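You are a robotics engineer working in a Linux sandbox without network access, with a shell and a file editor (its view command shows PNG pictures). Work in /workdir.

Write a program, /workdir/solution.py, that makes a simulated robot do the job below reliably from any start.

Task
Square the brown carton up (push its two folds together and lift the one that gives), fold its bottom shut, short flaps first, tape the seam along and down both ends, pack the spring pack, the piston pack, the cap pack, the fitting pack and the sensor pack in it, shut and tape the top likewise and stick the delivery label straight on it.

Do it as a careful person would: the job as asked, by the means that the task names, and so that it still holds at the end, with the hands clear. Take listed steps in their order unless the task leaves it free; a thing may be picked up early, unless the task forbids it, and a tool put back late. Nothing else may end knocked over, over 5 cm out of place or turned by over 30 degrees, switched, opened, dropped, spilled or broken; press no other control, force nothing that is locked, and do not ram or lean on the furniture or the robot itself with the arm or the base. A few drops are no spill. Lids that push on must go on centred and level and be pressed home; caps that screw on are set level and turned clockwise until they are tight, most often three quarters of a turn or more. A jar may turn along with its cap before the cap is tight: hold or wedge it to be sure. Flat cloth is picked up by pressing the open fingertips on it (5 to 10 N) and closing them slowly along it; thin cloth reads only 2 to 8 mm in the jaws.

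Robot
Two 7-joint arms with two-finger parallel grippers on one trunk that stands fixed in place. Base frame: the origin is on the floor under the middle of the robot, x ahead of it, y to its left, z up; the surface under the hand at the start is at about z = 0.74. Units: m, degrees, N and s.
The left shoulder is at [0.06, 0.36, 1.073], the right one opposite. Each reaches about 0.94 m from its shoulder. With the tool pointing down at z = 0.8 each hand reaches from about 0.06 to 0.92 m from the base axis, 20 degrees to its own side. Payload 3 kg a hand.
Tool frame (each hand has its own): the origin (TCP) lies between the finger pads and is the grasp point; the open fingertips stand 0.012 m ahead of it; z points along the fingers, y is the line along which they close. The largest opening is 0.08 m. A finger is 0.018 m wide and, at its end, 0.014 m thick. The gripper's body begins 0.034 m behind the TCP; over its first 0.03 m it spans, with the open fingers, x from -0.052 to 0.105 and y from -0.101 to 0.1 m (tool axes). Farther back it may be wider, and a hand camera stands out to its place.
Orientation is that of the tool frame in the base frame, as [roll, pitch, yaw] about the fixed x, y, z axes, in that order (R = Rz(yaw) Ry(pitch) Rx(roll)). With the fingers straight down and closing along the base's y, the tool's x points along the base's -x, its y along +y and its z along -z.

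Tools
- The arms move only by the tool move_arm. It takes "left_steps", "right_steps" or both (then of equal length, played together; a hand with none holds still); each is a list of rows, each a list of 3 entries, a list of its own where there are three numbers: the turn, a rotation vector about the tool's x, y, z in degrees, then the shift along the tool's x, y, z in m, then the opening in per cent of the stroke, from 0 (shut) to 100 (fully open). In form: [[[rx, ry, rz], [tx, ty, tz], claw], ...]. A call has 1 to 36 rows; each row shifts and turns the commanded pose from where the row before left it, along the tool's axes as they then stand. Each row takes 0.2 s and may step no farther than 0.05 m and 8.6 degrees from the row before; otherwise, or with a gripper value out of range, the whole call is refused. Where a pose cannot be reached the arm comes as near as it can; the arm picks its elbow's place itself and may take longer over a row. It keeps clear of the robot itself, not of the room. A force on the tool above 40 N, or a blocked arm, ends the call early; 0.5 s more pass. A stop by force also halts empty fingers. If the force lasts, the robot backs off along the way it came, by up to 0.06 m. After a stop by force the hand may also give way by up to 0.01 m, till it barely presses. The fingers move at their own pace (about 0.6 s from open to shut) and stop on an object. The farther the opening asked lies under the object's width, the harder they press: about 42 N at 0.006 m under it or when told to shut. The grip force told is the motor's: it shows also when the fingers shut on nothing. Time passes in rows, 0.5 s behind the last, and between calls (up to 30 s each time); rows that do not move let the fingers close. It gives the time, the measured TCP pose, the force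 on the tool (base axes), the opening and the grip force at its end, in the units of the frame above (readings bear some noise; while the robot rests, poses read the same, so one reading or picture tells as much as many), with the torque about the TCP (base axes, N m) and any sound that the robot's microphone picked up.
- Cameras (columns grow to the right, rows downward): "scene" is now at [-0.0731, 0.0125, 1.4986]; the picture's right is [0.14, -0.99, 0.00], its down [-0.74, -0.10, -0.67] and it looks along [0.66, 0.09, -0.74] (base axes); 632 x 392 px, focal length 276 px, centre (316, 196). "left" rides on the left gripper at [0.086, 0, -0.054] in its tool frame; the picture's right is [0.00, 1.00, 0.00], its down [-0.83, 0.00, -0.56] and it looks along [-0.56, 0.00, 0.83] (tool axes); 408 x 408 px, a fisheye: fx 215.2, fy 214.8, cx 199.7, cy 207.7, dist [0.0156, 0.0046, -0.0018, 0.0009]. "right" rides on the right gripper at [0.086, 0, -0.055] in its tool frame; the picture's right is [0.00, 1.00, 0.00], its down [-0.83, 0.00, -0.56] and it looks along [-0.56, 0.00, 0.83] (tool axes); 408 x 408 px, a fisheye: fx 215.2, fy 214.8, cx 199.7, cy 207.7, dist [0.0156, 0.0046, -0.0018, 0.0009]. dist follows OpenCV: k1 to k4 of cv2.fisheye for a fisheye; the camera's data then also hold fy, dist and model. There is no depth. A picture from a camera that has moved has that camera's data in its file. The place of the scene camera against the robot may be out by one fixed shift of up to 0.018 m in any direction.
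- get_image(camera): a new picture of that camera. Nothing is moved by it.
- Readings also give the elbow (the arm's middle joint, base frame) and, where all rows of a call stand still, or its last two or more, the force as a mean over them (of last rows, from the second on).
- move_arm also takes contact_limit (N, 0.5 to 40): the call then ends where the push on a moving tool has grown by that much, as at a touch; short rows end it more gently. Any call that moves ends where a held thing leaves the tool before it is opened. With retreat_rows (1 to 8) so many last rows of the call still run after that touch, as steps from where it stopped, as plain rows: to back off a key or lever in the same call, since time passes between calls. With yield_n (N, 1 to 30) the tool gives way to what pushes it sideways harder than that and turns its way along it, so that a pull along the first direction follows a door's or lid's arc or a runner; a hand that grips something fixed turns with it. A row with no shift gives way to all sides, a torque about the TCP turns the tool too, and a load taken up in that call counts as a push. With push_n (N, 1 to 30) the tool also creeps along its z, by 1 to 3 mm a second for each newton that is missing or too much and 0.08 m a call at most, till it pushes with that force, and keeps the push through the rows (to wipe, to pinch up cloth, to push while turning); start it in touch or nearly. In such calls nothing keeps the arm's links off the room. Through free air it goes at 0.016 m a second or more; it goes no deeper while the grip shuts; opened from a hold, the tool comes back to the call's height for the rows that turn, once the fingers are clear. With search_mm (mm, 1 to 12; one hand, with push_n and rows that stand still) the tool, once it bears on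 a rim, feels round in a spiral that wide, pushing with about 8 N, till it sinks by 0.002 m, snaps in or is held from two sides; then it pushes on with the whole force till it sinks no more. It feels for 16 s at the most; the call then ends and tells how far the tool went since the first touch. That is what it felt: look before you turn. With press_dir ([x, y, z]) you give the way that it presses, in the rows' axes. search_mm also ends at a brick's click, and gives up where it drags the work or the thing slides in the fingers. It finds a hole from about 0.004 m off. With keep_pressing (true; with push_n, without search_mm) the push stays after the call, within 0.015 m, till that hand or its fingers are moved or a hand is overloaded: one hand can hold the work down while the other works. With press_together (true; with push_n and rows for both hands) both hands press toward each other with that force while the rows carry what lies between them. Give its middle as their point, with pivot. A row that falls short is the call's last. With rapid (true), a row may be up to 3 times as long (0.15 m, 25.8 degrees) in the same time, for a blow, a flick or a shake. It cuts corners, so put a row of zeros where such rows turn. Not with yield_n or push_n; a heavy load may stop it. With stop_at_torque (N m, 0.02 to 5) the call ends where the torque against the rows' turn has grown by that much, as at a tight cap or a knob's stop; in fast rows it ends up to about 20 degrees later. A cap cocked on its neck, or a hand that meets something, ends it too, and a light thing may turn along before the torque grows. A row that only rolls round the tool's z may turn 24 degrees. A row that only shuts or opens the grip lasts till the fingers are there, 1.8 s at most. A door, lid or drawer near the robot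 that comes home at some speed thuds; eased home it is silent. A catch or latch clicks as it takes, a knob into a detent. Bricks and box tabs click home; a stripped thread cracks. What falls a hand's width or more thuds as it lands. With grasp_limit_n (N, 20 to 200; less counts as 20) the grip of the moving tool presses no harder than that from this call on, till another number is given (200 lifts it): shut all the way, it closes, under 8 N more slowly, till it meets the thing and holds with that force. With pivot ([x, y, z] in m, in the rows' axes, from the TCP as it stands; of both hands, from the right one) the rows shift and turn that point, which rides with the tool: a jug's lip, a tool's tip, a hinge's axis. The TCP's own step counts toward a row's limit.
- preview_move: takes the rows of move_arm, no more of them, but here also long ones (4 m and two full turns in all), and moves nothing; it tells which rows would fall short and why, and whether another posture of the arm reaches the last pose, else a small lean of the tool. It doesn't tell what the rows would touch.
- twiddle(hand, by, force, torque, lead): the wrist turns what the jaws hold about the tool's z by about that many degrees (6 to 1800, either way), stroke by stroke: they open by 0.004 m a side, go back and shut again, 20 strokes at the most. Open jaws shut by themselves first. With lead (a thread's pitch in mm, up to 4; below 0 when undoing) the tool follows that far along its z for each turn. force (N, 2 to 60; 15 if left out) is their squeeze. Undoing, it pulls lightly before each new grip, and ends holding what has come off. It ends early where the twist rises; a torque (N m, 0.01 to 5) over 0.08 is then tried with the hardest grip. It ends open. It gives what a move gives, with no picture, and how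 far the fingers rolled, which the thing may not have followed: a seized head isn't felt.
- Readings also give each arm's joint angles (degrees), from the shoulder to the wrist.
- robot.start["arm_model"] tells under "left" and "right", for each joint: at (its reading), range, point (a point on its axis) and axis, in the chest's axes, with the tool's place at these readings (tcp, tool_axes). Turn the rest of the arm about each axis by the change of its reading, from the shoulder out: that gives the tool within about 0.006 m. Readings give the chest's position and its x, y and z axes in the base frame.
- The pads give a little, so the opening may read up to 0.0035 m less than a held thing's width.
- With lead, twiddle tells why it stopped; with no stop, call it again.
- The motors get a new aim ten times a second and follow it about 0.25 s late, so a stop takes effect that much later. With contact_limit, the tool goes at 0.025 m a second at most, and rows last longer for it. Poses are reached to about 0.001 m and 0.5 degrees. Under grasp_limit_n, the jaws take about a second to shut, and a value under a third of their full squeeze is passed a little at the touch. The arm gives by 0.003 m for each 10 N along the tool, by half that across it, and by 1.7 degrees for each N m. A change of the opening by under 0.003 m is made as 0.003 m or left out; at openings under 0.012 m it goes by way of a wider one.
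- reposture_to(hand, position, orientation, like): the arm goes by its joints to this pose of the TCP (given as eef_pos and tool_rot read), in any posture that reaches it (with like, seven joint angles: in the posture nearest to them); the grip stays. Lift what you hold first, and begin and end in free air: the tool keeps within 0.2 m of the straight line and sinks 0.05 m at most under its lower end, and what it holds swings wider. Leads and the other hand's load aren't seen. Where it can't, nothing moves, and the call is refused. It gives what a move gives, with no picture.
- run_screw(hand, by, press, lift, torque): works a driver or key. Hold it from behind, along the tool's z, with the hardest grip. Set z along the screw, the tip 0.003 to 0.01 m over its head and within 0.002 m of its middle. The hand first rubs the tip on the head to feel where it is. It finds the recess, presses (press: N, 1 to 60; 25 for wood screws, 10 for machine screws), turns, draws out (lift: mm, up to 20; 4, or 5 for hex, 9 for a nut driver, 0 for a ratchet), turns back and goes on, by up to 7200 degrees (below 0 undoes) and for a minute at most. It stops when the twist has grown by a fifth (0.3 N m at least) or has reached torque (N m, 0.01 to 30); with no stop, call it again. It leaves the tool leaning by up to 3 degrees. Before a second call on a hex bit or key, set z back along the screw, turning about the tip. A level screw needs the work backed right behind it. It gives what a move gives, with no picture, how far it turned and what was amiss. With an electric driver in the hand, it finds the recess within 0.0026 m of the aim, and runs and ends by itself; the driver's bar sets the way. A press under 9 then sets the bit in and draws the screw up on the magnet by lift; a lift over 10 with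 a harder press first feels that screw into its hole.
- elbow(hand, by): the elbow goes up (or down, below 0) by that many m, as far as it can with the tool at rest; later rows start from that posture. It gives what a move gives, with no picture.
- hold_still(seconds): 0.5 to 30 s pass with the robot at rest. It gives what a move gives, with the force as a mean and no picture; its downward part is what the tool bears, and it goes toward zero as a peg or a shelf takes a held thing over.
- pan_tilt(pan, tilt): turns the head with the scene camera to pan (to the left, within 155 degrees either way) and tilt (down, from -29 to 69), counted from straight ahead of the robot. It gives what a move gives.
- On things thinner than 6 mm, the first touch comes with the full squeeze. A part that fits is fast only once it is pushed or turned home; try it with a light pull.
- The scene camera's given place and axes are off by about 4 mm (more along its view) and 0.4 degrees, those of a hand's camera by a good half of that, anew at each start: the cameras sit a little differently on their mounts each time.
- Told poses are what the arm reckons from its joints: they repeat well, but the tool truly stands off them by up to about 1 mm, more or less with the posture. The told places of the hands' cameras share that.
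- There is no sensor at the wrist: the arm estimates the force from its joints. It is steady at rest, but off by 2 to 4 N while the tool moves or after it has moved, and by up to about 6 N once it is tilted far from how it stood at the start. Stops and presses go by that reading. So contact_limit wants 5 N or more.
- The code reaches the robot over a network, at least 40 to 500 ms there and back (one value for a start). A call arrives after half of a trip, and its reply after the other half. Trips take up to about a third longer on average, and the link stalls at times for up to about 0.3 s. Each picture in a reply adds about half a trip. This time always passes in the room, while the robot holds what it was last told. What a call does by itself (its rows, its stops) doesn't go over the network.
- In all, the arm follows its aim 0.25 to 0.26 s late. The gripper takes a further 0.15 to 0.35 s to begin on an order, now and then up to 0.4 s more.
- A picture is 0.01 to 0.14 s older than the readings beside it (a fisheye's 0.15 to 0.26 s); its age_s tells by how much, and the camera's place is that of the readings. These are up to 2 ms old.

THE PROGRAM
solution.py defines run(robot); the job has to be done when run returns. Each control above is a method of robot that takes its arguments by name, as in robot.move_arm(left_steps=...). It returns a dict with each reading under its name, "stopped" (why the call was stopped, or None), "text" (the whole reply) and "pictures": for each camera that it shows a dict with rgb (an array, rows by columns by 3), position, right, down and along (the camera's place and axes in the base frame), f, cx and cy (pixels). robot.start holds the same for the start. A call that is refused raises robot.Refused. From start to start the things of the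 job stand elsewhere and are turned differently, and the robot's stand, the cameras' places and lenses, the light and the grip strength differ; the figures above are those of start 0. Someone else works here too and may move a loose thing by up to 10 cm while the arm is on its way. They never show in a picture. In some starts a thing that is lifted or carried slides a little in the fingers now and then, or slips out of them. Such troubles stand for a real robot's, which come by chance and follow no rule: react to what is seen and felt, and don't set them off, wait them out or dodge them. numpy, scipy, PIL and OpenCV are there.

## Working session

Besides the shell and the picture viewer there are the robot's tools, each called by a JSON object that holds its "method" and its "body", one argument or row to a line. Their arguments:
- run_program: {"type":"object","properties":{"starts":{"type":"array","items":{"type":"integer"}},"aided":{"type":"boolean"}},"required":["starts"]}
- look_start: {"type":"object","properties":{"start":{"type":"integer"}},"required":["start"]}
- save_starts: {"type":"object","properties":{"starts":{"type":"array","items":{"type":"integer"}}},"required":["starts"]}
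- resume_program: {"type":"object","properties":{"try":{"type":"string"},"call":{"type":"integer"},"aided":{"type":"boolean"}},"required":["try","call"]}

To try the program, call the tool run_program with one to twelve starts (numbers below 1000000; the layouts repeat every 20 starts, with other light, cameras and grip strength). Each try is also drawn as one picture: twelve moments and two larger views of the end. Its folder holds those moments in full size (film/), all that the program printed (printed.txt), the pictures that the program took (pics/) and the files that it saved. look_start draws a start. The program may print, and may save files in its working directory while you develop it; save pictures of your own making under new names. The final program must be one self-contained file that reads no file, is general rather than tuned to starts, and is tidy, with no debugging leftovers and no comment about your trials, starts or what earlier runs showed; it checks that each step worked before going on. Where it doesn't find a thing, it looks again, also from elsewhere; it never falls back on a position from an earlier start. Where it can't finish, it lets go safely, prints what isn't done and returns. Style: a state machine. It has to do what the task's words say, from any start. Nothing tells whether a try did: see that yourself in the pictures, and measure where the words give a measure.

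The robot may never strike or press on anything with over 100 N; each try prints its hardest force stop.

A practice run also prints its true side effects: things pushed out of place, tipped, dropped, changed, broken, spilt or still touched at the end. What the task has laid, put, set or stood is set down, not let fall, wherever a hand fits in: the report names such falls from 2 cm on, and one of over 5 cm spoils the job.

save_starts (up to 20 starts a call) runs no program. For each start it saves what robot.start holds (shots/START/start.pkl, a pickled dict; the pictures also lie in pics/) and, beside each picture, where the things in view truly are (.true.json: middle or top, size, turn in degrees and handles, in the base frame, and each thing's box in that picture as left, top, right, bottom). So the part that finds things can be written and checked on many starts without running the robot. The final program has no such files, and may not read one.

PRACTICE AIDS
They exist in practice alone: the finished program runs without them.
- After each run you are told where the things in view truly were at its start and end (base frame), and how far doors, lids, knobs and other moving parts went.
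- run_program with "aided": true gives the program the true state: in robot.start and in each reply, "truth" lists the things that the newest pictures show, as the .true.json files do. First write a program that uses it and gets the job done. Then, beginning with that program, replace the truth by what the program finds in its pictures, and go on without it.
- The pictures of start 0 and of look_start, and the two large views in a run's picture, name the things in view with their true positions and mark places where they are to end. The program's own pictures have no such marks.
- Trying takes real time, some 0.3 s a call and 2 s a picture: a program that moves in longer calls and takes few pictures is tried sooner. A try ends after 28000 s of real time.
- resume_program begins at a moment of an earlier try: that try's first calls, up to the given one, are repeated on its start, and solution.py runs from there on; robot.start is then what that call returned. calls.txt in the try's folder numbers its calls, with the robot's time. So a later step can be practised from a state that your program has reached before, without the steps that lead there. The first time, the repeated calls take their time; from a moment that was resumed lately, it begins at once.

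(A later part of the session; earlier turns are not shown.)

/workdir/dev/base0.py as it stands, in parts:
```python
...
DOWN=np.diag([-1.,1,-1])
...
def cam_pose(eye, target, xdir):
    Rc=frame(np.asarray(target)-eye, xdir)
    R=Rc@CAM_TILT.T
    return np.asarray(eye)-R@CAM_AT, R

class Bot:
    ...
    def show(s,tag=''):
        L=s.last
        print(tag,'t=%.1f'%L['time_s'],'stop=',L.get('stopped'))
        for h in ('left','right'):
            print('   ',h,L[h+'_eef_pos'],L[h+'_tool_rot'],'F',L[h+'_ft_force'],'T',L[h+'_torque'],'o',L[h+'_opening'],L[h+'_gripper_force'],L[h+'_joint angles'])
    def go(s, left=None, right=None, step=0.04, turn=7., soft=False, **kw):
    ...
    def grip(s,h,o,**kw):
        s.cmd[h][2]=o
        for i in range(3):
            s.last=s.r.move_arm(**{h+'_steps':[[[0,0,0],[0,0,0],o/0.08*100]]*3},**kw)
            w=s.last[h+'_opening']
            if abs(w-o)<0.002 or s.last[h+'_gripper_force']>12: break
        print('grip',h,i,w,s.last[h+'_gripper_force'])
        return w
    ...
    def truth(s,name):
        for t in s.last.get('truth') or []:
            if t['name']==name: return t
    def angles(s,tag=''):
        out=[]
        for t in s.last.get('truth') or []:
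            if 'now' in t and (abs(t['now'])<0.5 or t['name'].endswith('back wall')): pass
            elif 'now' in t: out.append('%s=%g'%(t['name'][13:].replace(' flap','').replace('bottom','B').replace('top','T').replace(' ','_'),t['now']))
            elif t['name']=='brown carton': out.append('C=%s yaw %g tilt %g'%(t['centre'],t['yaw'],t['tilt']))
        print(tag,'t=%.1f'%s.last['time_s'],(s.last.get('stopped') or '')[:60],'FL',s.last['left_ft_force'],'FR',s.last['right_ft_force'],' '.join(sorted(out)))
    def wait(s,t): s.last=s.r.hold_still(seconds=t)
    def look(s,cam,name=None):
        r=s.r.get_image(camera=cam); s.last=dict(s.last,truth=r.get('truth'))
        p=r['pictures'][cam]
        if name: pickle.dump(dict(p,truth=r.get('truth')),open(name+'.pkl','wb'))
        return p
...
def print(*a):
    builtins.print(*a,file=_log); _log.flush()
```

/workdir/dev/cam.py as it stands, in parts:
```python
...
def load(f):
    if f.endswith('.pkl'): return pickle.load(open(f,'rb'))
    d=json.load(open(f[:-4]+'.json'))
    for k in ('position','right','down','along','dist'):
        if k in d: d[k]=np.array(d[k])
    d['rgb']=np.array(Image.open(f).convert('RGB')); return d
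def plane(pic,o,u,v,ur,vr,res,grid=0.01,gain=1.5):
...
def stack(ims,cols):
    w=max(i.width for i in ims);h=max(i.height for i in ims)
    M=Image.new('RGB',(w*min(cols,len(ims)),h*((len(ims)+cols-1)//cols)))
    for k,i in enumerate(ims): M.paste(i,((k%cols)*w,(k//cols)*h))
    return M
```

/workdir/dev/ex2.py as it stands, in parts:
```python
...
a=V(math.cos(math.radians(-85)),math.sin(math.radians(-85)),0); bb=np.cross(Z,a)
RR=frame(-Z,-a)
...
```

View /workdir/v/a.png

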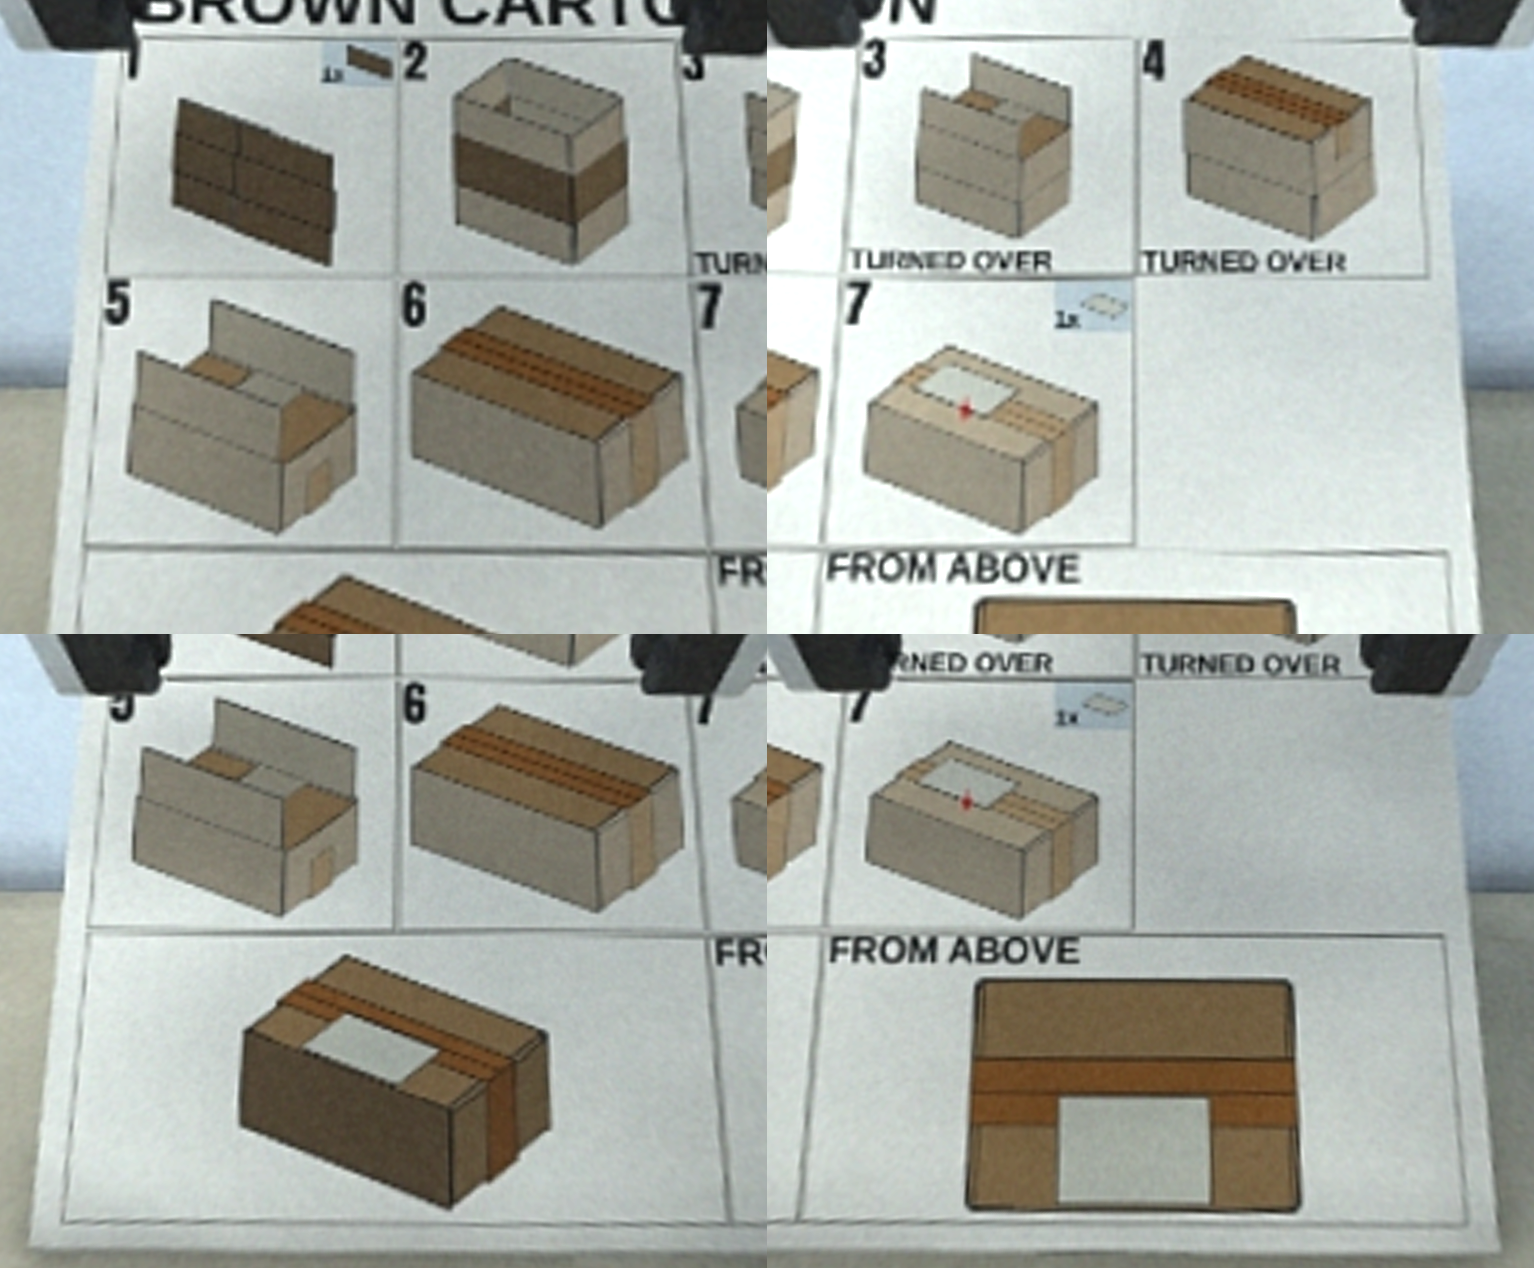

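```bash
cd /workdir && cat > /tmp/l.py <<'E'
import sys; sys.path.insert(0,'dev')
from cam import *
import math
y=math.radians(5); u=np.array([math.cos(y),math.sin(y),0]); v=np.array([-u[1],u[0],0])
ims=[]
for f,z in (('gun1',0.794),('gun0',0.794),('gun2',0.794),('gun3',0.794),('gun5',0.794),('gun5',0.744)):
    ims.append(plane(load('runs/003_start0/%s.pkl'%f),np.array([.594,-.478,z]),u,v,(0.06,0.17),(-0.075,0.035),0.0002,gain=2.2))
stack(ims,3).save('v/a.png')
E
python /tmp/l.py; grep -o '"name": "tape[^}]*}' shots/0/pics/*.true.json | head -3; cat runs/003_start0/printed.txt | head -c 1500
```

```text
[{'name': 'brown carton', 'centre': [0.575, -0.09, 0.742], 'size': [0.24, 0.101, 0.004], 'yaw': -90.0, 'tilt': 0, 'foot_top_z': [0.74, 0.743]}, {'name': 'spring pack', 'centre': [0.46, 0.203, 0.756], 'size': [0.06, 0.045, 0.032], 'yaw': -167.0, 'tilt': 0, 'foot_top_z': [0.74, 0.772]}, {'name': 'brown carton inside', 'top': [0.53, -0.09, 0.823], 'size': [0.228, 0.148], 'yaw': -90.0}, {'name': 'piston pack', 'centre': [0.478, 0.272, 0.755], 'size': [0.07, 0.05, 0.03], 'yaw': -2.0, 'tilt': 0, 'foot_top_z': [0.74, 0.77]}, {'name': 'cap pack', 'centre': [0.558, 0.215, 0.761], 'size': [0.09, 0.046, 0.042], 'yaw': -88.0, 'tilt': 0, 'foot_top_z': [0.74, 0.782]}, {'name': 'fitting pack', 'centre': [0.587, 0.091, 0.755], 'size': [0.055, 0.042, 0.03], 'yaw': -95.0, 'tilt': 0, 'foot_top_z': [0.74, 0.77]}, {'name': 'sensor pack', 'centre': [0.688, 0.087, 0.758], 'size': [0.05, 0.04, 0.036], 'yaw': -177.0, 'tilt': 0, 'foot_top_z': [0.74, 0.776]}, {'name': 'delivery label', 'centre': [0.665, 0.215, 0.815], 'size': [0.076, 0.114, 0.0], 'yaw': -90.0, 'tilt': 0, 'foot_top_z': [0.814, 0.816]}, {'name': 'brown carton back wall', 'centre': [0.575, -0.25, 0.751], 'moves': 'turns', 'axis': [-1.0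, 0.0, 0.0], 'pivot': [0.575, -0.37, 0.749], 'now': 178.0, 'shut_open': [90.0, 0.0]}, {'name': 'brown carton back bottom flap', 'centre': [0.484, -0.25, 0.751], 'handles': [[0.451, -0.289, 0.751]], 'moves': 'turns', 'axis': [0.0, -1.0, 0.0], 'pivot': [0.524, -0.25, 0.751], 'now': 0.0, 'shut_open': [90.0, 0.0
```

View /workdir/v/a.png

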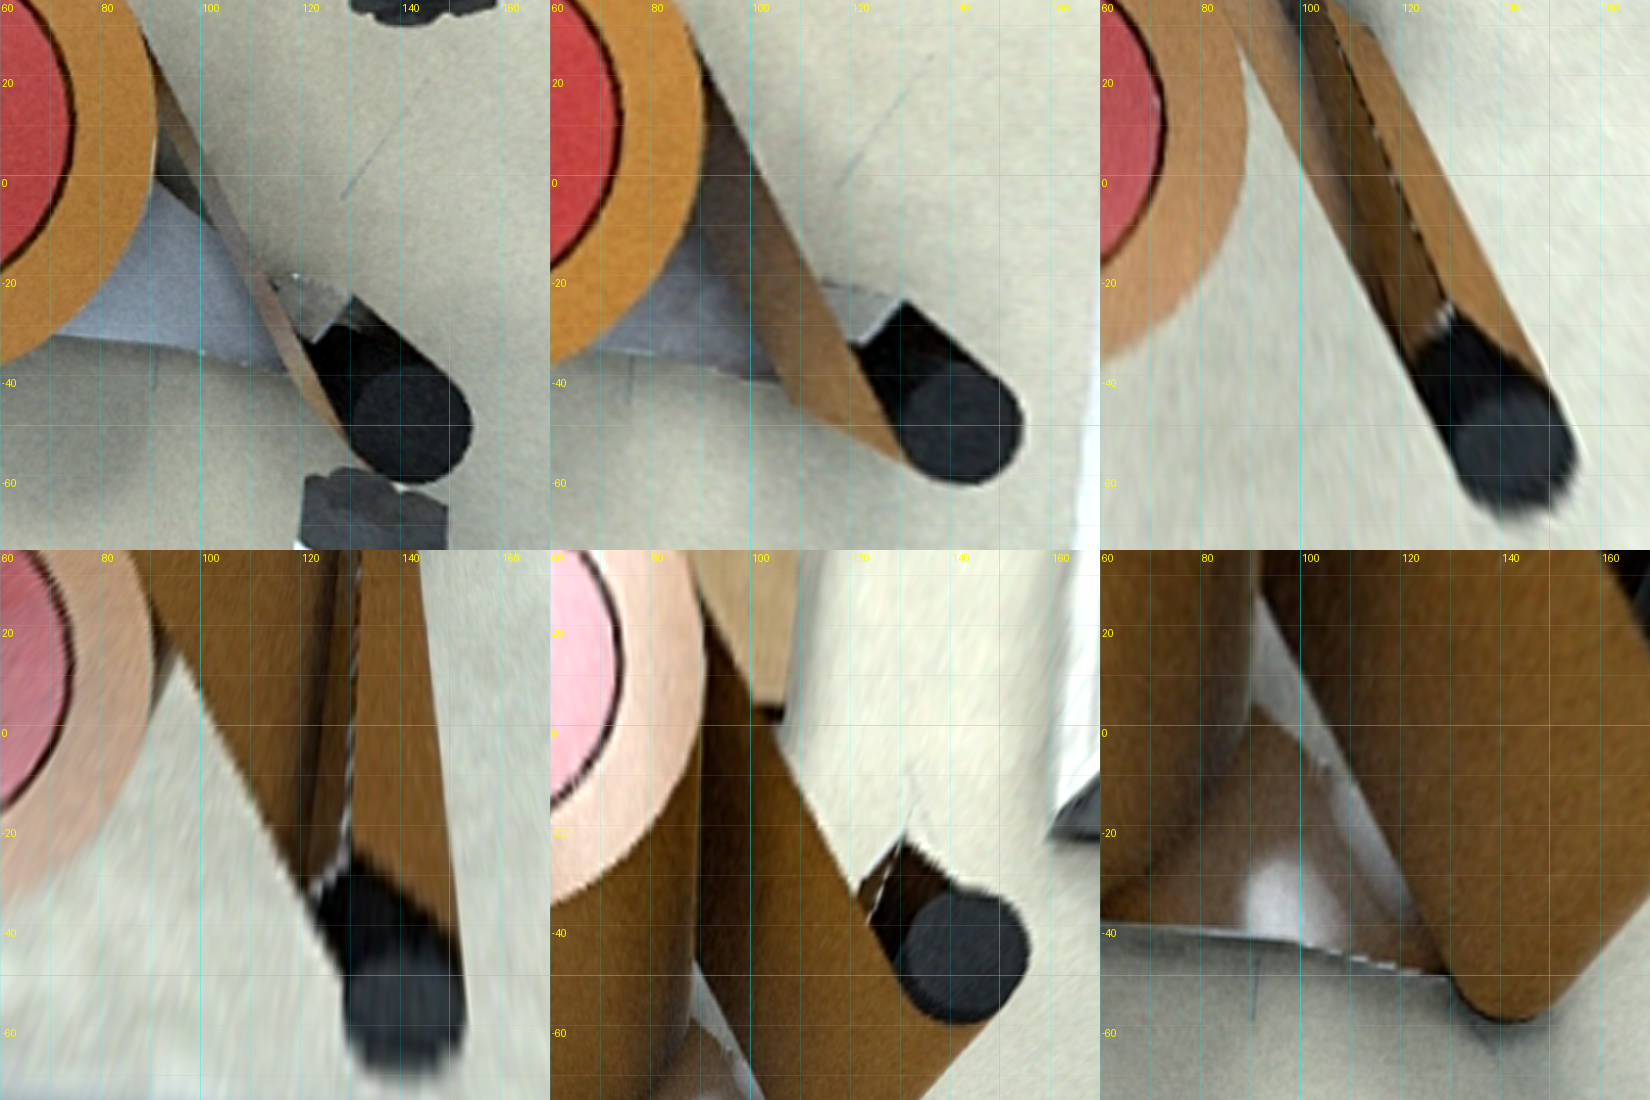

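```bash
cd /workdir
python - <<'E'
import pickle,json,numpy as np
np.set_printoptions(precision=4,suppress=True,linewidth=150)
s=pickle.load(open('shots/0/start.pkl','rb'))
print(s.keys())
print(json.dumps(s['arm_model'])[:2500])
for i in range(20):
    s=pickle.load(open('shots/%d/start.pkl'%i,'rb'))
    T={}
    import glob
    for f in glob.glob('shots/%d/pics/*.true.json'%i):
        for t in json.load(open(f))['things']: T[t['name']]=t
    g=[k for k in T if 'tape' in k]
    print(i,s['chest position'],s['left_eef_pos'],s['right_eef_pos'],T['brown carton']['centre'],T['brown carton']['yaw'],[ (T[k]['centre'],T[k]['yaw']) for k in g],T.get('label feeder',{}).get('centre'),T.get('label feeder',{}).get('yaw'))
E
```

```text
dict_keys(['stopped', 'text', 'time_s', 'left_eef_pos', 'left_tool_rot', 'left_ft_force', 'left_torque', 'left_opening', 'left_gripper_force', 'left_joint angles', 'left_elbow', 'right_eef_pos', 'right_tool_rot', 'right_ft_force', 'right_torque', 'right_opening', 'right_gripper_force', 'right_joint angles', 'right_elbow', 'chest position', 'chest axes', 'head pan, tilt', 'pictures', 'arm_model'])
{"left": {"at": [5.49, -11.98, 5.81, 133.91, 1.42, 58.02, 10.42], "range": [[-164.0, 164.0], [-99.0, 99.0], [-164.0, 164.0], [6.0, 174.0], [-164.0, 164.0], [-33.0, 179.0], [-209.0, 119.0]], "point": [[0.06, 0.36, 0.0], [0.06, 0.36, 0.0], [-0.0053, 0.3663, 0.3091], [0.0739, 0.3503, 0.3262], [0.4368, 0.2814, 0.1927], [0.4368, 0.2814, 0.1927], [0.5233, 0.2655, 0.0857]], "axis": [[0.0, 0.0, -1.0], [0.0956, 0.9954, 0.0], [0.2066, -0.0198, -0.9782], [0.1937, 0.9808, 0.021], [-0.8342, 0.1534, 0.5297], [0.1809, 0.9835, 0.0], [0.0002, -0.0001, 1.0]], "slides": [false, false, false, false, false, false, false], "tcp": [0.5233, 0.2655, -0.0143], "tool_axes": [[-1.0,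 0.0001, 0.0002], [0.0001, 1.0, 0.0001], [-0.0002, 0.0001, -1.0]]}, "right": {"at": [14.49, -6.94, 5.47, 129.32, 0.82, 57.58, 19.47], "range": [[-164.0, 164.0], [-99.0, 99.0], [-164.0, 164.0], [6.0, 174.0], [-164.0, 164.0], [-33.0, 179.0], [-209.0, 119.0]], "point": [[0.06, -0.36, 0.0], [0.06, -0.36, 0.0], [0.023, -0.3696, 0.3137], [0.1, -0.3415, 0.3236], [0.4469, -0.2175, 0.1875], [0.4469, -0.2175, 0.1875], [0.5299, -0.188, 0.0805]], "axis": [[0.0, 0.0, 1.0], [-0.2503, 0.9682, 0.0], [-0.117, -0.0303, 0.9927], [-0.3408, 0.9401, -0.0115], [0.7958, 0.2819, -0.5359], [-0.3336, 0.9427, 0.0005], [0.0002, 0.0006, -1.0]], "slides": [false, false, false, false, false, false, false], "tcp": [0.5299, -0.188, -0.0195], "tool_axes": [[-1.0, -0.0003, -0.0002], [-0.0003, 1.0, 0.0006], [0.0002, 0.0006, -1.0]]}}
0 [-0.0, 0.0002, 1.0731] [0.5232, 0.2654, 1.0587] [0.5299, -0.1883, 1.0535] [0.575, -0.09, 0.742] -90.0 [] [0.691, 0.215, 0.777] -90.0
1 [-0.0, -0.0001, 1.073] [0.5364, 0.1756, 1.0099] [0.4921, -0.2824, 1.0339] [0.725, -0.19, 0.742] -90.0 [] [0.841, 0.115, 0.777] -90.0
2 [-0.0002, -0.0001, 1.073] [0.6016, 0.1761, 1.0315] [0.6188, -0.2353, 1.0383] [0.615, -0.161, 0.742] -86.0 [] [0.755, 0.196, 0.777] -90.0
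3 [-0.0001, 0.0, 1.0731] [0.5569, 0.3025, 1.0631] [0.6333, -0.2854, 1.0417] [0.725, -0.14, 0.742] -90.0 [([0.744, -0.528, 0.769], 5.0)] None None
4 [-0.0001, 0.0, 1.0728] [0.5743, 0.3073, 1.0306] [0.6523, -0.194, 0.9771] [0.626, -0.078, 0.742] -83.0 [] None None
5 [0.0, 0.0001, 1.0732] [0.5332, 0.0972, 0.9813] [0.5008, -0.3533, 1.0822] [0.488, -0.217, 0.742] -75.0 [] [0.7, 0.145, 0.777] -98.0
6 [-0.0002, -0.0001, 1.073] [0.633, 0.2109, 1.0762] [0.4486, -0.3352, 1.0728] [0.675, -0.24, 0.742] -90.0 [] [0.791, 0.065, 0.777] -90.0
7 [0.0001, -0.0001, 1.073] [0.6247, 0.304, 1.0126] [0.5064, -0.2178, 1.0783] [0.519, -0.173, 0.742] -81.0 [] [0.677, 0.156, 0.777] -121.0
8 [-0.0, 0.0001, 1.073] [0.5711, 0.182, 0.9793] [0.6213, -0.2848, 1.0627] [0.774, -0.212, 0.742] -89.0 [] [0.795, 0.063, 0.777] -74.0Traceback (most recent call last):
  File "<stdin>", line 13, in <module>
KeyError: 'brown carton'
```

```bash
cd /workdir && cat > dev/kin.py <<'E'
import pickle, math, numpy as np
from scipy.spatial.transform import Rotation as Rot
_s=pickle.load(open('/workdir/shots/0/start.pkl','rb'))
CH=np.array([0,0,1.073])
def _rm(a,t):
    K=np.array([[0,-a[2],a[1]],[a[2],0,-a[0]],[-a[1],a[0],0]]); return np.eye(3)+math.sin(t)*K+(1-math.cos(t))*K@K
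class Arm:
    def __init__(s,h):
        m=_s['arm_model'][h]; s.h=h
        s.q0=np.array(m['at']); s.lo,s.hi=np.array(m['range']).T
        s.pt=np.array(m['point'])+CH; s.ax=np.array(m['axis']); s.ax/=np.linalg.norm(s.ax,axis=1)[:,None]
        s.tcp=np.array(m['tcp'])+CH; s.R=Rot.from_matrix(np.array(m['tool_axes']).T).as_matrix()
    def fk(s,q):
        R=np.eye(3); t=np.zeros(3); P=[];A=[]
        for i in range(7):
            P.append(R@s.pt[i]+t); A.append(R@s.ax[i])
            M=_rm(s.ax[i],math.radians(q[i]-s.q0[i])); t=R@(s.pt[i]-M@s.pt[i])+t; R=R@M
        return R@s.tcp+t,R@s.R,np.array(P),np.array(A)
    def ik(s,p,R,q,it=60,pref=None,w=0.0):
        q=np.array(q,float)
        for _ in range(it):
            p1,R1,P,A=s.fk(q)
            e=np.r_[p-p1,0.3*Rot.from_matrix(R@R1.T).as_rotvec()]
            J=np.vstack([np.cross(A,p1-P).T,0.3*A.T])
            n=np.linalg.norm(e)
            if n<2e-4 and not w: break
            if n>0.08: e*=0.08/n
            free=np.ones(7,bool)
            for k in range(3):
                Jf=J*free; Ji=Jf.T@np.linalg.inv(Jf@Jf.T+1e-4*np.eye(6)); d=np.degrees(Ji@e)
                if w:
                    mid=(s.lo+s.hi)/2; x=(q-mid)/((s.hi-s.lo)/2)
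                    g=-20*x**7*w+(0 if pref is None else 0.1*w*(pref-q))
                    d+=((np.eye(7)-Ji@Jf)@(g*free))
                bad=((q+d<s.lo+1)&(d<0))|((q+d>s.hi-1)&(d>0))
                if not (bad&free).any(): break
                free&=~bad
            q=np.clip(q+d*free,s.lo+1,s.hi-1)
        p1,R1,P,A=s.fk(q)
        return q,np.linalg.norm(p-p1)+0.3*Rot.from_matrix(R@R1.T).magnitude()
    def margin(s,q): return np.minimum(q-s.lo,s.hi-q).min()
    def solutions(s,p,R,n=30,seed=0):
        rng=np.random.default_rng(seed); out=[]
        for i in range(n):
            q=s.q0+rng.normal(size=7)*[40,25,40,20,60,40,90] if i else s.q0
            q,e=s.ik(p,R,np.clip(q,s.lo+5,s.hi-5),40)
            if e>2e-3: continue
            q,e=s.ik(p,R,q,30,w=1); q,e=s.ik(p,R,q)
            if e<1e-3 and all(np.abs(q-o).max()>25 for o in out): out.append(q)
        return sorted(out,key=lambda q:-s.margin(q))
    def follow(s,poses,q,w=0.5,name=''):
        """continue from q through the poses; prints worst error, margin, lowest elbow and wrist"""
        p0,R0,_,_=s.fk(q); worst=0; mg=99; le=lw=9; Q=[]
        for t in poses:
            p,R=t[0],t[1]
            rv=Rot.from_matrix(R0.T@R).as_rotvec(); k=max(1,math.ceil(np.linalg.norm(p-p0)/0.04),math.ceil(np.degrees(np.linalg.norm(rv))/8))
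            for j in range(1,k+1):
                pp=p0+(p-p0)*j/k; RR=R0@Rot.from_rotvec(rv*j/k).as_matrix()
                q,e=s.ik(pp,RR,q,3,w=w); q,e=s.ik(pp,RR,q,15)
                P=s.fk(q)[2]; worst=max(worst,e); mg=min(mg,s.margin(q)); le=min(le,P[3,2]); lw=min(lw,P[4,2])
            p0,R0=p,R; Q.append(q)
        if name: print('%-28s %s err %.4f margin %3.0f elbow z %.2f wrist z %.2f q'%(name,s.h[0],worst,mg,le,lw),np.round(q).astype(int))
        return q,worst,mg,Q
ARM={h:Arm(h) for h in ('left','right')}
def V(*a): return np.array(a, float)
def unit(v): v=np.asarray(v,float); return v/np.linalg.norm(v)
def rot(axis, deg): return Rot.from_rotvec(unit(axis)*math.radians(deg)).as_matrix()
X,Y,Z=np.eye(3)
def frame(z, x):
    z=unit(z); x=unit(np.asarray(x,float)-z*np.dot(x,z)); return np.column_stack([x,np.cross(z,x),z])
def sd(t): return math.sin(math.radians(t))
def cd(t): return math.cos(math.radians(t))
E
cat > /tmp/k.py <<'E'
import sys; sys.path.insert(0,'dev')
from kin import *
np.set_printoptions(precision=4,suppress=True,linewidth=150)
L,Rr=ARM['left'],ARM['right']
p,R,_,_=L.fk([7.4, 20.7, 45.6, 123.6, -60.8, 44.4, -68.3]); print(p,Rot.from_matrix(R).as_euler('xyz',degrees=True))
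p,R,_,_=Rr.fk([-7.4, 11.8, 17.2, 132.9, -5.8, 35.8, -80.9]); print(p,Rot.from_matrix(R).as_euler('xyz',degrees=True))
for h in ARM:
  for x in (0.42,0.62):
    for nm,xd in (('camup',Z),('camdown',-Z),('camL',Y),('camR',-Y)):
        for e in (0,30):
            S=ARM[h].solutions(V(x,-0.1,0.90),frame(X*cd(e)-Z*sd(e),xd),14)
            print(h,x,nm,e,[ (np.round(q).astype(int).tolist(),int(ARM[h].margin(q)),round(ARM[h].fk(q)[2][3,2],2)) for q in S[:2]])
E
python /tmp/k.py
```

```text
[ 0.4563 -0.0735  0.9279] [177.0759 -26.9167  16.5966]
[ 0.5747 -0.2685  0.8968] [-179.8414    0.0878  -84.9344]
left 0.42 camup 0 [([51, 32, 20, 128, -114, 91, -24], 46, np.float64(1.3)), ([-47, -65, 113, 127, -74, 35, -21], 33, np.float64(1.18))]
left 0.42 camup 30 [([34, 22, 30, 128, -101, 59, -39], 45, np.float64(1.34)), ([-56, -44, 112, 130, -67, 17, -45], 44, np.float64(1.28))]
left 0.42 camdown 0 [([76, 30, -6, 127, -107, 80, -201], 8, np.float64(1.3))]
left 0.42 camdown 30 [([-44, -70, 110, 135, 24, 5, 68], 29, np.float64(1.15)), ([136, 69, -70, 136, 19, 4, 72], 28, np.float64(1.16))]
left 0.42 camL 0 [([39, 35, 32, 128, -119, 97, 63], 45, np.float64(1.29)), ([-44, -72, 109, 128, -66, 28, 66], 26, np.float64(1.14))]
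left 0.42 camL 30 [([49, 20, 13, 128, -98, 54, 51], 45, np.float64(1.34)), ([25, 25, 39, 128, -103, 63, 50], 45, np.float64(1.33))]
left 0.42 camR 0 [([59, 31, 12, 127, -112, 87, -113], 46, np.float64(1.3))]
left 0.42 camR 30 [([52, 20, 11, 128, -97, 53, -128], 45, np.float64(1.34)), ([-1, 44, 68, 130, -115, 83, -136], 44, np.float64(1.28))]
left 0.62 camup 0 [([55, 42, -5, 105, -123, 67, -25], 40, np.float64(1.25)), ([-79, -70, 116, 102, -91, 29, -13], 29, np.float64(1.15))]
left 0.62 camup 30 [([33, 36, 13, 103, -106, 43, -51], 57, np.float64(1.28)), ([11, 42, 39, 104, -116, 55, -55], 48, np.float64(1.26))]
left 0.62 camdown 0 [([92, 58, -51, 103, -102, 41, -195], 14, np.float64(1.2))]
left 0.62 camdown 30 [([100, 68, -64, 111, 8, -3, 67], 30, np.float64(1.16)), ([-80, -68, 116, 111, 7, -3, 68], 30, np.float64(1.16))]
left 0.62 camL 0 [([48, 41, 2, 106, -126, 70, 63], 38, np.float64(1.26)), ([99, 67, -61, 102, -94, 32, 77], 32, np.float64(1.16))]
left 0.62 camL 30 [([34, 36, 12, 103, -106, 43, 40], 58, np.float64(1.28)), ([5, 47, 48, 105, -119, 60, 32], 44, np.float64(1.25))]
left 0.62 camR 0 [([60, 42, -11, 105, -121, 65, -114], 43, np.float64(1.25))]
left 0.62 camR 30 [([49, 35, -6, 103, -100, 35, -138], 63, np.float64(1.28)), ([6, 46, 46, 105, -119, 59, -147], 45, np.float64(1.25))]
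right 0.42 camup 0 [([-46, -46, 113, 154, -107, 49, 8], 19, np.float64(1.27)), ([85, 17, -25, 157, -118, 80, -4], 17, np.float64(1.35))]
right 0.42 camup 30 [([-13, 0, 59, 156, -120, 45, -24], 18, np.float64(1.39)), ([99, 0, -53, 156, -120, 45, -24], 18, np.float64(1.39))]
right 0.42 camdown 0 [([74, 16, -15, 157, -119, 83, -185], 16, np.float64(1.36)), ([45, 15, 13, 158, -123, 89, -188], 16, np.float64(1.36))]
right 0.42 camdown 30 [([-36, -79, 114, 148, 130, 9, -27], 19, np.float64(1.1)), ([-48, -57, 112, 165, 19, -26, 66], 6, np.float64(1.22))]
right 0.42 camL 0 [([52, 15, 6, 158, -122, 87, -97], 16, np.float64(1.36)), ([12, 20, 43, 159, -128, 97, -103], 15, np.float64(1.35))]
right 0.42 camL 30 [([142, 76, -66, 146, 135, 6, 55], 22, np.float64(1.12)), ([-37, -78, 114, 147, 132, 8, 60], 21, np.float64(1.11))]
right 0.42 camR 0 [([-53, -37, 117, 155, -109, 58, 95], 19, np.float64(1.3)), ([66, 15, -7, 157, -120, 84, 84], 16, np.float64(1.36))]
right 0.42 camR 30 [([-45, -11, 91, 155, -119, 36, 72], 19, np.float64(1.38)), ([-36, -80, 114, 148, 129, 9, -116], 19, np.float64(1.1))]
right 0.62 camup 0 [([79, 37, -43, 130, -134, 58, 3], 29, np.float64(1.29)), ([31, 27, 3, 133, -145, 74, -13], 19, np.float64(1.32))]
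right 0.62 camup 30 [([9, 21, 19, 126, -132, 36, -34], 32, np.float64(1.34)), ([-18, 28, 47, 128, -133, 45, -44], 30, np.float64(1.32))]
right 0.62 camdown 0 [([90, 46, -54, 129, -131, 51, -170], 32, np.float64(1.26)), ([-52, 97, 69, 135, 160, 87, 100], 2, np.float64(1.01))]
right 0.62 camdown 30 [([82, 38, -57, 119, -142, 12, -175], 22, np.float64(1.29)), ([106, 81, -71, 120, 139, 14, -54], 18, np.float64(1.1))]
right 0.62 camL 0 [([59, 30, -24, 131, -139, 67, -95], 24, np.float64(1.31)), ([32, 27, 2, 133, -144, 74, -102], 19, np.float64(1.32))]
right 0.62 camL 30 [([39, 21, -12, 125, -132, 29, -116], 32, np.float64(1.34)), ([-24, 31, 53, 129, -134, 48, -136], 29, np.float64(1.32))]
right 0.62 camR 0 [([37, 27, -3, 133, -143, 73, 79], 20, np.float64(1.32)), ([-93, -44, 129, 129, -132, 53, 98], 20, np.float64(1.27))]
right 0.62 camR 30 [([19, 20, 9, 126, -132, 34, 58], 32, np.float64(1.34)), ([44, 21, -17, 124, -132, 28, 66], 32, np.float64(1.34))]
```

```bash
cd /workdir && cat > /tmp/p.py <<'E'
import json,glob,math,numpy as np
from PIL import Image,ImageDraw
S=420
M=Image.new('RGB',(5*340,4*250),'white'); d=ImageDraw.Draw(M)
for i in range(20):
    T={}
    for f in glob.glob('shots/%d/pics/*.true.json'%i):
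        for t in json.load(open(f))['things']: T[t['name']]=t
    ox,oy=(i%5)*340,(i//5)*250
    def px(x,y): return (ox+(0.5-y)*260,oy+(1.2-x)*260)
    d.rectangle([ox,oy,ox+339,oy+249],outline='gray'); d.text((ox+3,oy+3),str(i),fill='black')
    for x in (0.4,0.6,0.8,1.0): d.line([px(x,0.5),px(x,-0.8)],fill=(230,230,230))
    for y in (0.4,0.2,0,-0.2,-0.4,-0.6): d.line([px(0.3,y),px(1.2,y)],fill=(230,230,230) if y else (180,180,180))
    def box(c,l,w,yaw,col):
        u=np.array([math.cos(math.radians(yaw)),math.sin(math.radians(yaw))]); v=np.array([-u[1],u[0]])
        d.polygon([px(*(np.array(c[:2])+a*l/2*u+b*w/2*v)) for a,b in ((1,1),(1,-1),(-1,-1),(-1,1))],fill=col,outline='black')
    for n,t in T.items():
        if n=='brown carton':
            u=np.array([math.cos(math.radians(t['yaw'])),math.sin(math.radians(t['yaw']))]); box(np.array(t['centre'][:2])+0.08*u,0.4,0.261,t['yaw'],'tan')
        elif n=='brown carton back wall' and 'brown carton' not in T:
            yaw=math.degrees(math.atan2(t['axis'][1],t['axis'][0]))+90; u=np.array([math.cos(math.radians(yaw)),math.sin(math.radians(yaw))]); box(np.array(t['centre'][:2])-0.08*u,0.4,0.261,yaw,'tan')
        elif 'size' in t and 'centre' in t and 'carton' not in n:
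            col={'spri':'yellow','pist':'blue','cap ':'white','fitt':'green','sens':'orange','labe':'gray','deli':None}.get(n[:4],'red')
            box(t['centre'],t['size'][0],t['size'][1],t['yaw'],col)
M.save('v/a.png')
E
python /tmp/p.py
```

```text
(no output)
```

View /workdir/v/a.png

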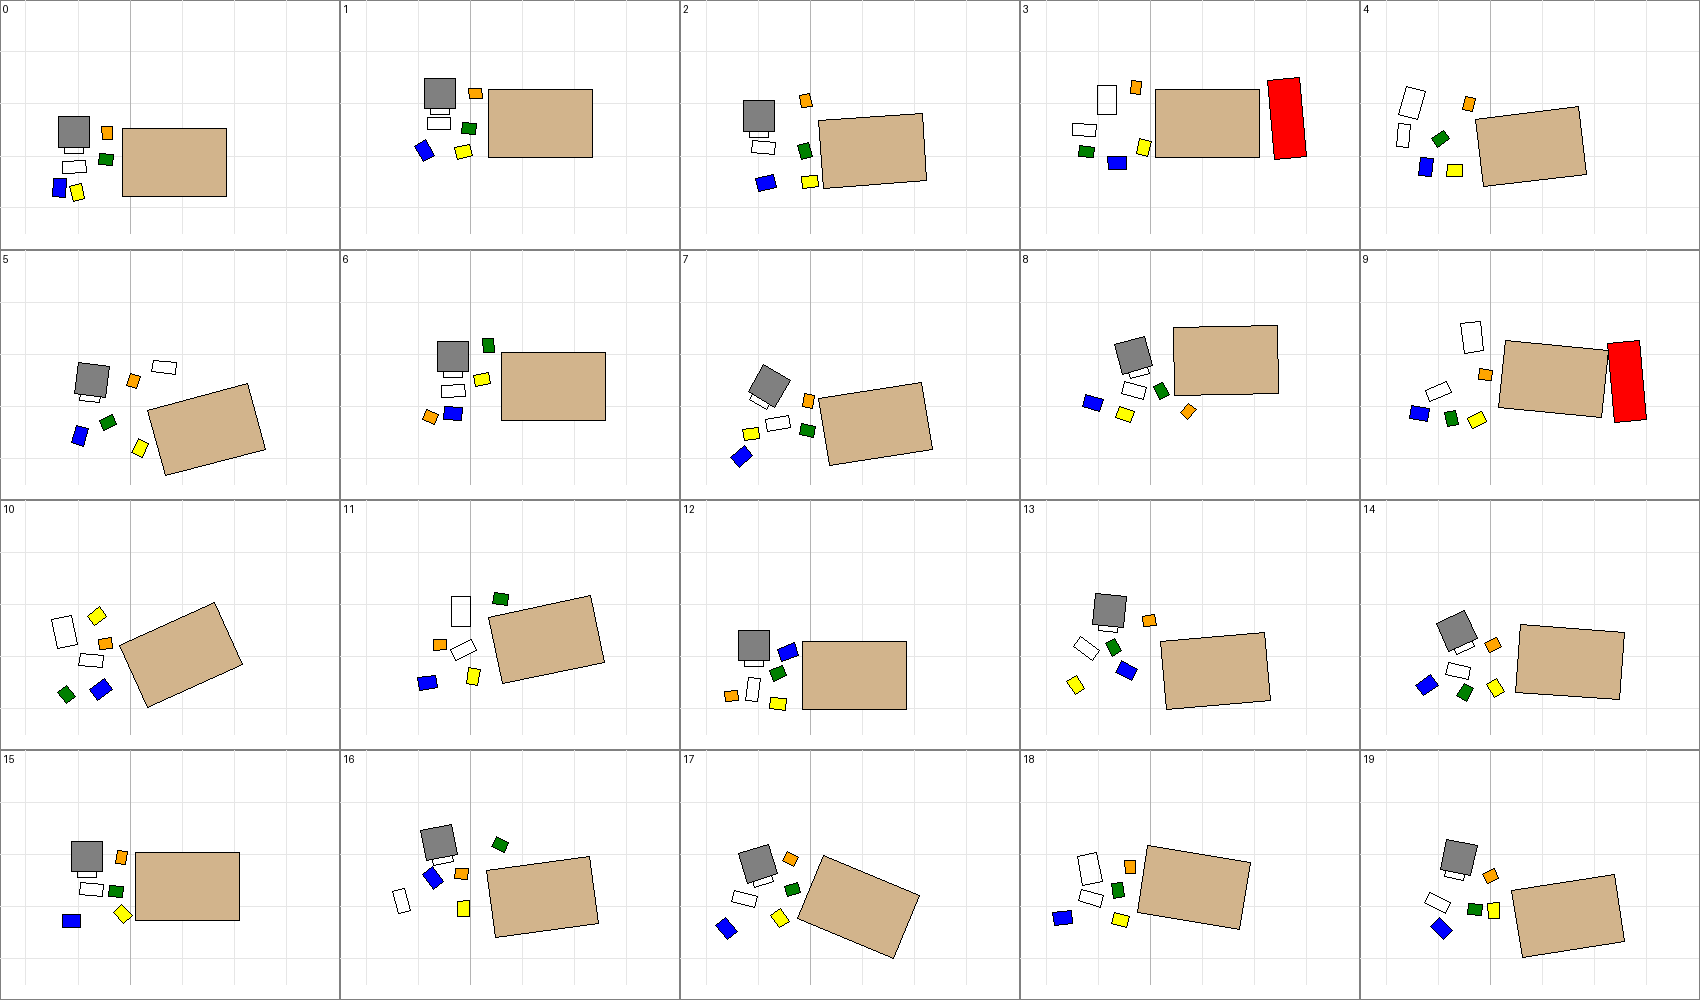

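```bash
cd /workdir && cat > /tmp/k.py <<'E'
import sys; sys.path.insert(0,'dev')
from kin import *
L,Rr=ARM['left'],ARM['right']
ROLLER=V(-0.1795,-0.034,0.003)
def gun(c,t,lam):
    u=-Z*cd(lam)-t*sd(lam); v=-t*cd(lam)+Z*sd(lam); R=np.column_stack([-u,v,np.cross(-u,v)])
    return (c-R@ROLLER,R)
for sx,sy in ((0,0),(-0.05,-0.1),(0.15,-0.15),(0.15,0)):
  for ta in (180,160,135):
    u=V(cd(5),sd(5),0); g=V(0.594+sx,-0.478+sy,0.772)-0.037*u-0.016*np.cross(Z,u)
    q,*_=Rr.follow([(g+0.2*Z,frame(-Z,-u)),(g,frame(-Z,-u)),(g+0.3*Z,frame(-Z,-u))],Rr.q0)
    t=V(cd(ta),sd(ta),0); c=V(0.575+sx*0.8,-0.13+sy*0.5,0.74)
    for top in (0.185,0.108):
        P=[gun(c-0.14*t+Z*(top+0.08),t,0),gun(c-0.132*t+Z*(top-0.05),t,0),gun(c-0.132*t+Z*(top+0.012),t,0),gun(c-0.05*t+Z*(top+0.012),t,0),gun(c+0.13*t+Z*(top+0.012),t,60),gun(c+0.132*t+Z*(top-0.05),t,60),gun(c+0.132*t+Z*(top-0.05),t,25)]
        _,e,m,Q=Rr.follow(P,q,name='%g %g t%d top %g'%(sx,sy,ta,top))
        print('      ',[np.round(Q[i]).astype(int).tolist() for i in (1,5)])
E
python /tmp/k.py
```

```text
0 0 t180 top 0.185           r err 0.0444 margin   3 elbow z 1.28 wrist z 1.07 q [ 34 -15 -30 159  90  81   8]
       [[2, 37, -1, 90, 91, 89, 53], [35, -11, -30, 169, 90, 85, -40]]
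0 0 t180 top 0.108           r err 0.0001 margin   1 elbow z 1.24 wrist z 1.00 q [  1   2   3 157  93  89  -4]
       [[1, 45, 1, 89, 91, 88, 47], [2, 6, 3, 168, 95, 89, -54]]
0 0 t160 top 0.185           r err 0.0001 margin   2 elbow z 1.32 wrist z 1.08 q [ 67 -25 -43 162 125  54  -7]
       [[3, 25, -4, 109, 105, 77, 45], [65, -19, -31, 172, 142, 65, -54]]
0 0 t160 top 0.108           r err 0.0001 margin   1 elbow z 1.29 wrist z 1.01 q [ 45  -3 -24 163 129  76 -11]
       [[1, 33, -2, 108, 106, 79, 38], [52, 5, -17, 170, 145, 87, -56]]
0 0 t135 top 0.185           r err 0.1850 margin   1 elbow z 1.04 wrist z 0.99 q [125 -25 -89 157 163  51 -40]
       [[6, 11, -7, 129, 127, 64, 32], [132, -92, -104, 154, 163, 62, -144]]
0 0 t135 top 0.108           r err 0.0093 margin   2 elbow z 1.01 wrist z 0.94 q [ 122  -81 -103  151  161   49  -97]
       [[4, 20, -5, 128, 130, 70, 25], [137, -87, -113, 151, 155, 65, -135]]
-0.05 -0.1 t180 top 0.185    r err 0.0888 margin   1 elbow z 1.26 wrist z 1.03 q [-59 -32  51 166  94 117   8]
       [[5, 31, -9, 100, 91, 96, 49], [-87, -32, 79, 169, 85, 126, -48]]
-0.05 -0.1 t180 top 0.108    r err 0.1048 margin   1 elbow z 1.27 wrist z 1.00 q [-87 -20  82 164  92 111  -6]
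       [[3, 39, -7, 99, 91, 95, 43], [-104, -24, 103, 173, 90, 113, -59]]
-0.05 -0.1 t160 top 0.185    r err 0.0002 margin   1 elbow z 1.11 wrist z 1.05 q [ 91 -86 -81 159 141   1 -66]
       [[5, 20, -12, 117, 103, 84, 43], [90, -80, -94, 173, 139, 16, -110]]
-0.05 -0.1 t160 top 0.108    r err 0.0001 margin   2 elbow z 1.08 wrist z 0.98 q [ 91 -88 -95 161 121   4 -60]
       [[3, 29, -10, 116, 104, 86, 36], [96, -81, -113, 169, 120, 21, -109]]
-0.05 -0.1 t135 top 0.185    r err 0.3235 margin   2 elbow z 1.04 wrist z 1.00 q [-72  47  95 163 162  43 -57]
       [[8, 6, -15, 137, 122, 69, 33], [-59, 91, 74, 165, 162, 62, -146]]
-0.05 -0.1 t135 top 0.108    r err 0.0002 margin   2 elbow z 1.09 wrist z 0.94 q [ 109  -80 -103  161  157   46  -96]
       [[5, 16, -14, 136, 125, 76, 25], [130, -81, -116, 161, 151, 68, -132]]
0.15 -0.15 t180 top 0.185    r err 0.0760 margin   3 elbow z 1.09 wrist z 1.07 q [ 58  14 -68 137  90 106  11]
       [[11, 77, -51, 36, 138, 107, 79], [61, 6, -71, 153, 84, 99, -36]]
0.15 -0.15 t180 top 0.108    r err 0.0650 margin   5 elbow z 1.04 wrist z 0.98 q [-82  60  77 140  44  48  22]
       [[-19, 94, 80, 27, 9, 82, 82], [-94, 71, 71, 155, 28, 38, -13]]
0.15 -0.15 t160 top 0.185    r err 0.0404 margin   1 elbow z 1.01 wrist z 1.02 q [-81  91  91 155  17  -4  48]
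       [[-47, 71, 71, 79, 37, 45, 70], [-83, 97, 75, 168, -1, -16, 15]]
0.15 -0.15 t160 top 0.108    r err 0.0286 margin  15 elbow z 1.11 wrist z 1.00 q [-76  66  84 144  86  23 -12]
       [[-44, 75, 65, 77, 41, 48, 63], [-77, 77, 77, 152, 99, 18, -73]]
0.15 -0.15 t135 top 0.185    r err 0.0206 margin   2 elbow z 1.21 wrist z 1.06 q [114 -58 -90 137 158  31 -66]
       [[-18, 29, 14, 102, 113, 58, 40], [126, -52, -98, 145, 162, 49, -101]]
0.15 -0.15 t135 top 0.108    r err 0.0002 margin   1 elbow z 1.22 wrist z 1.00 q [-58  50  76 139 147  43 -53]
       [[-19, 37, 14, 101, 115, 60, 33], [-35, 40, 61, 145, 157, 64, -86]]
0.15 0 t180 top 0.185        r err 0.5038 margin   6 elbow z 1.04 wrist z 1.06 q [  0  82   5  13  80 120  57]
       [[-5, 90, 82, 12, 8, 83, 88], [5, 82, -22, 13, 102, 129, 17]]
0.15 0 t180 top 0.108        r err 0.0388 margin   7 elbow z 1.04 wrist z 0.99 q [-72  61  78 139  54  40  16]
       [[-15, 92, 74, 31, 16, 75, 80], [-81, 75, 74, 154, 41, 27, -22]]
0.15 0 t160 top 0.185        r err 0.0017 margin  17 elbow z 1.16 wrist z 1.08 q [-27  -1  44 145 122  70   5]
       [[-18, 48, 28, 77, 84, 61, 56], [-23, -2, 49, 156, 133, 73, -41]]
0.15 0 t160 top 0.108        r err 0.0000 margin  19 elbow z 1.20 wrist z 1.01 q [-19  14  35 143 120  69  -7]
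       [[-11, 54, 17, 75, 91, 67, 50], [-12, 17, 34, 152, 129, 74, -56]]
0.15 0 t135 top 0.185        r err 0.0797 margin   2 elbow z 1.29 wrist z 1.09 q [-131   -4  162  136  159   52  -10]
       [[-10, 29, 12, 103, 121, 54, 37], [-123, -9, 159, 139, 159, 58, -46]]
0.15 0 t135 top 0.108        r err 0.0082 margin   2 elbow z 1.06 wrist z 0.95 q [-51  76  78 131 158  37 -84]
       [[-12, 37, 14, 101, 122, 57, 29], [-41, 82, 71, 134, 156, 51, -126]]
```

```bash
cd /workdir
cat > dev/common0.py <<'E'
def sd(t): return math.sin(math.radians(t))
def cd(t): return math.cos(math.radians(t))
def up(w,d): return (w[0]+d,)+tuple(w[1:])
def yawR(deg): return rot(Z,deg)@DOWN
ROLLER=V(-0.1795,-0.034,0.003)
def gun(c,t,lam):
    u=-Z*cd(lam)-t*sd(lam); v=-t*cd(lam)+Z*sd(lam); R=np.column_stack([-u,v,np.cross(-u,v)])
    return (c-R@ROLLER,R)
def ft(b,h,tag=''):
    L=b.last; print(tag,'t=%.1f'%L['time_s'],(L.get('stopped') or '')[:50],h[0],'p',L[h+'_eef_pos'],'F',L[h+'_ft_force'],'T',L[h+'_torque'],'o',L[h+'_opening'], L['text'][L['text'].find('sound'):][:80] if 'sound' in L['text'] else '')
def repost(b,h,p,R,like):
    b.last=b.r.reposture_to(hand=h,position=list(map(float,p)),orientation=Rot.from_matrix(R).as_euler('xyz',degrees=True).tolist(),like=list(map(float,like)))
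    b.cmd[h]=[np.array(p),R,b.cmd[h][2]]
E
cat > dev/ex4.py <<'E'
def run(robot):
    b=Bot(robot)
    u=V(cd(5),sd(5),0); g=V(0.594,-0.478,0.772)-0.037*u-0.016*np.cross(Z,u); R=frame(-Z,-u)
    b.go(right=[(g+0.15*Z,R,0.05),(g+0.03*Z,R),(g,R)]); b.look('right','g0')
    b.grip('right',0); ft(b,'right','gripped')
    b.go(right=(g+0.05*Z,R),step=0.02); b.wait(1); ft(b,'right','lifted'); b.look('right','g1'); print(b.truth('tape gun'))
    t=-X; c=V(0.68,-0.22,0.7525+0.012)
    b.go(right=[(g+0.3*Z,R),gun(c+0.06*Z,t,20)]); b.wait(1); ft(b,'right','use'); b.show(); b.look('scene','s0'); print(b.last['truth'])
    eye=V(0.60,-0.05,0.83)
    b.go(left=cam_pose(eye,V(0.64,-0.22,0.79),-Y+Z)); b.show(); b.look('left','l0')
    b.go(right=gun(c+0.01*Z,t,20))
    b.go(right=gun(c-0.02*Z,t,20),step=0.003,contact_limit=6); ft(b,'right','touch')
    p,R=b.cmd['right'][:2]; c=p+R@ROLLER-0.003*Z; print(c)
    b.go(right=gun(c,t,20)); ft(b,'right','press'); b.look('left','l1')
    for d in (0.01,0.02,0.04,0.06,0.09,0.12):
        b.go(right=gun(c+d*t,t,20),step=0.01); ft(b,'right','roll %g'%d); b.angles()
    b.look('left','l2'); print(b.last['truth'])
    c=c+0.12*t
    b.go(right=gun(c+0.02*Z+0.02*t,t,20),step=0.01); ft(b,'right','lift'); b.look('left','l3'); b.angles()
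    b.go(right=gun(c+0.04*Z+0.0*t,t,0),step=0.01); ft(b,'right','lift'); b.look('left','l4'); b.angles()
    b.go(right=gun(c+0.06*Z-0.02*t,t,-25),step=0.01); ft(b,'right','lift'); b.look('left','l5'); b.angles()
    b.look('scene','s1'); print(b.last['text'])
E
cat dev/base0.py dev/common0.py dev/ex4.py > solution.py
```

```text
(no output)
```

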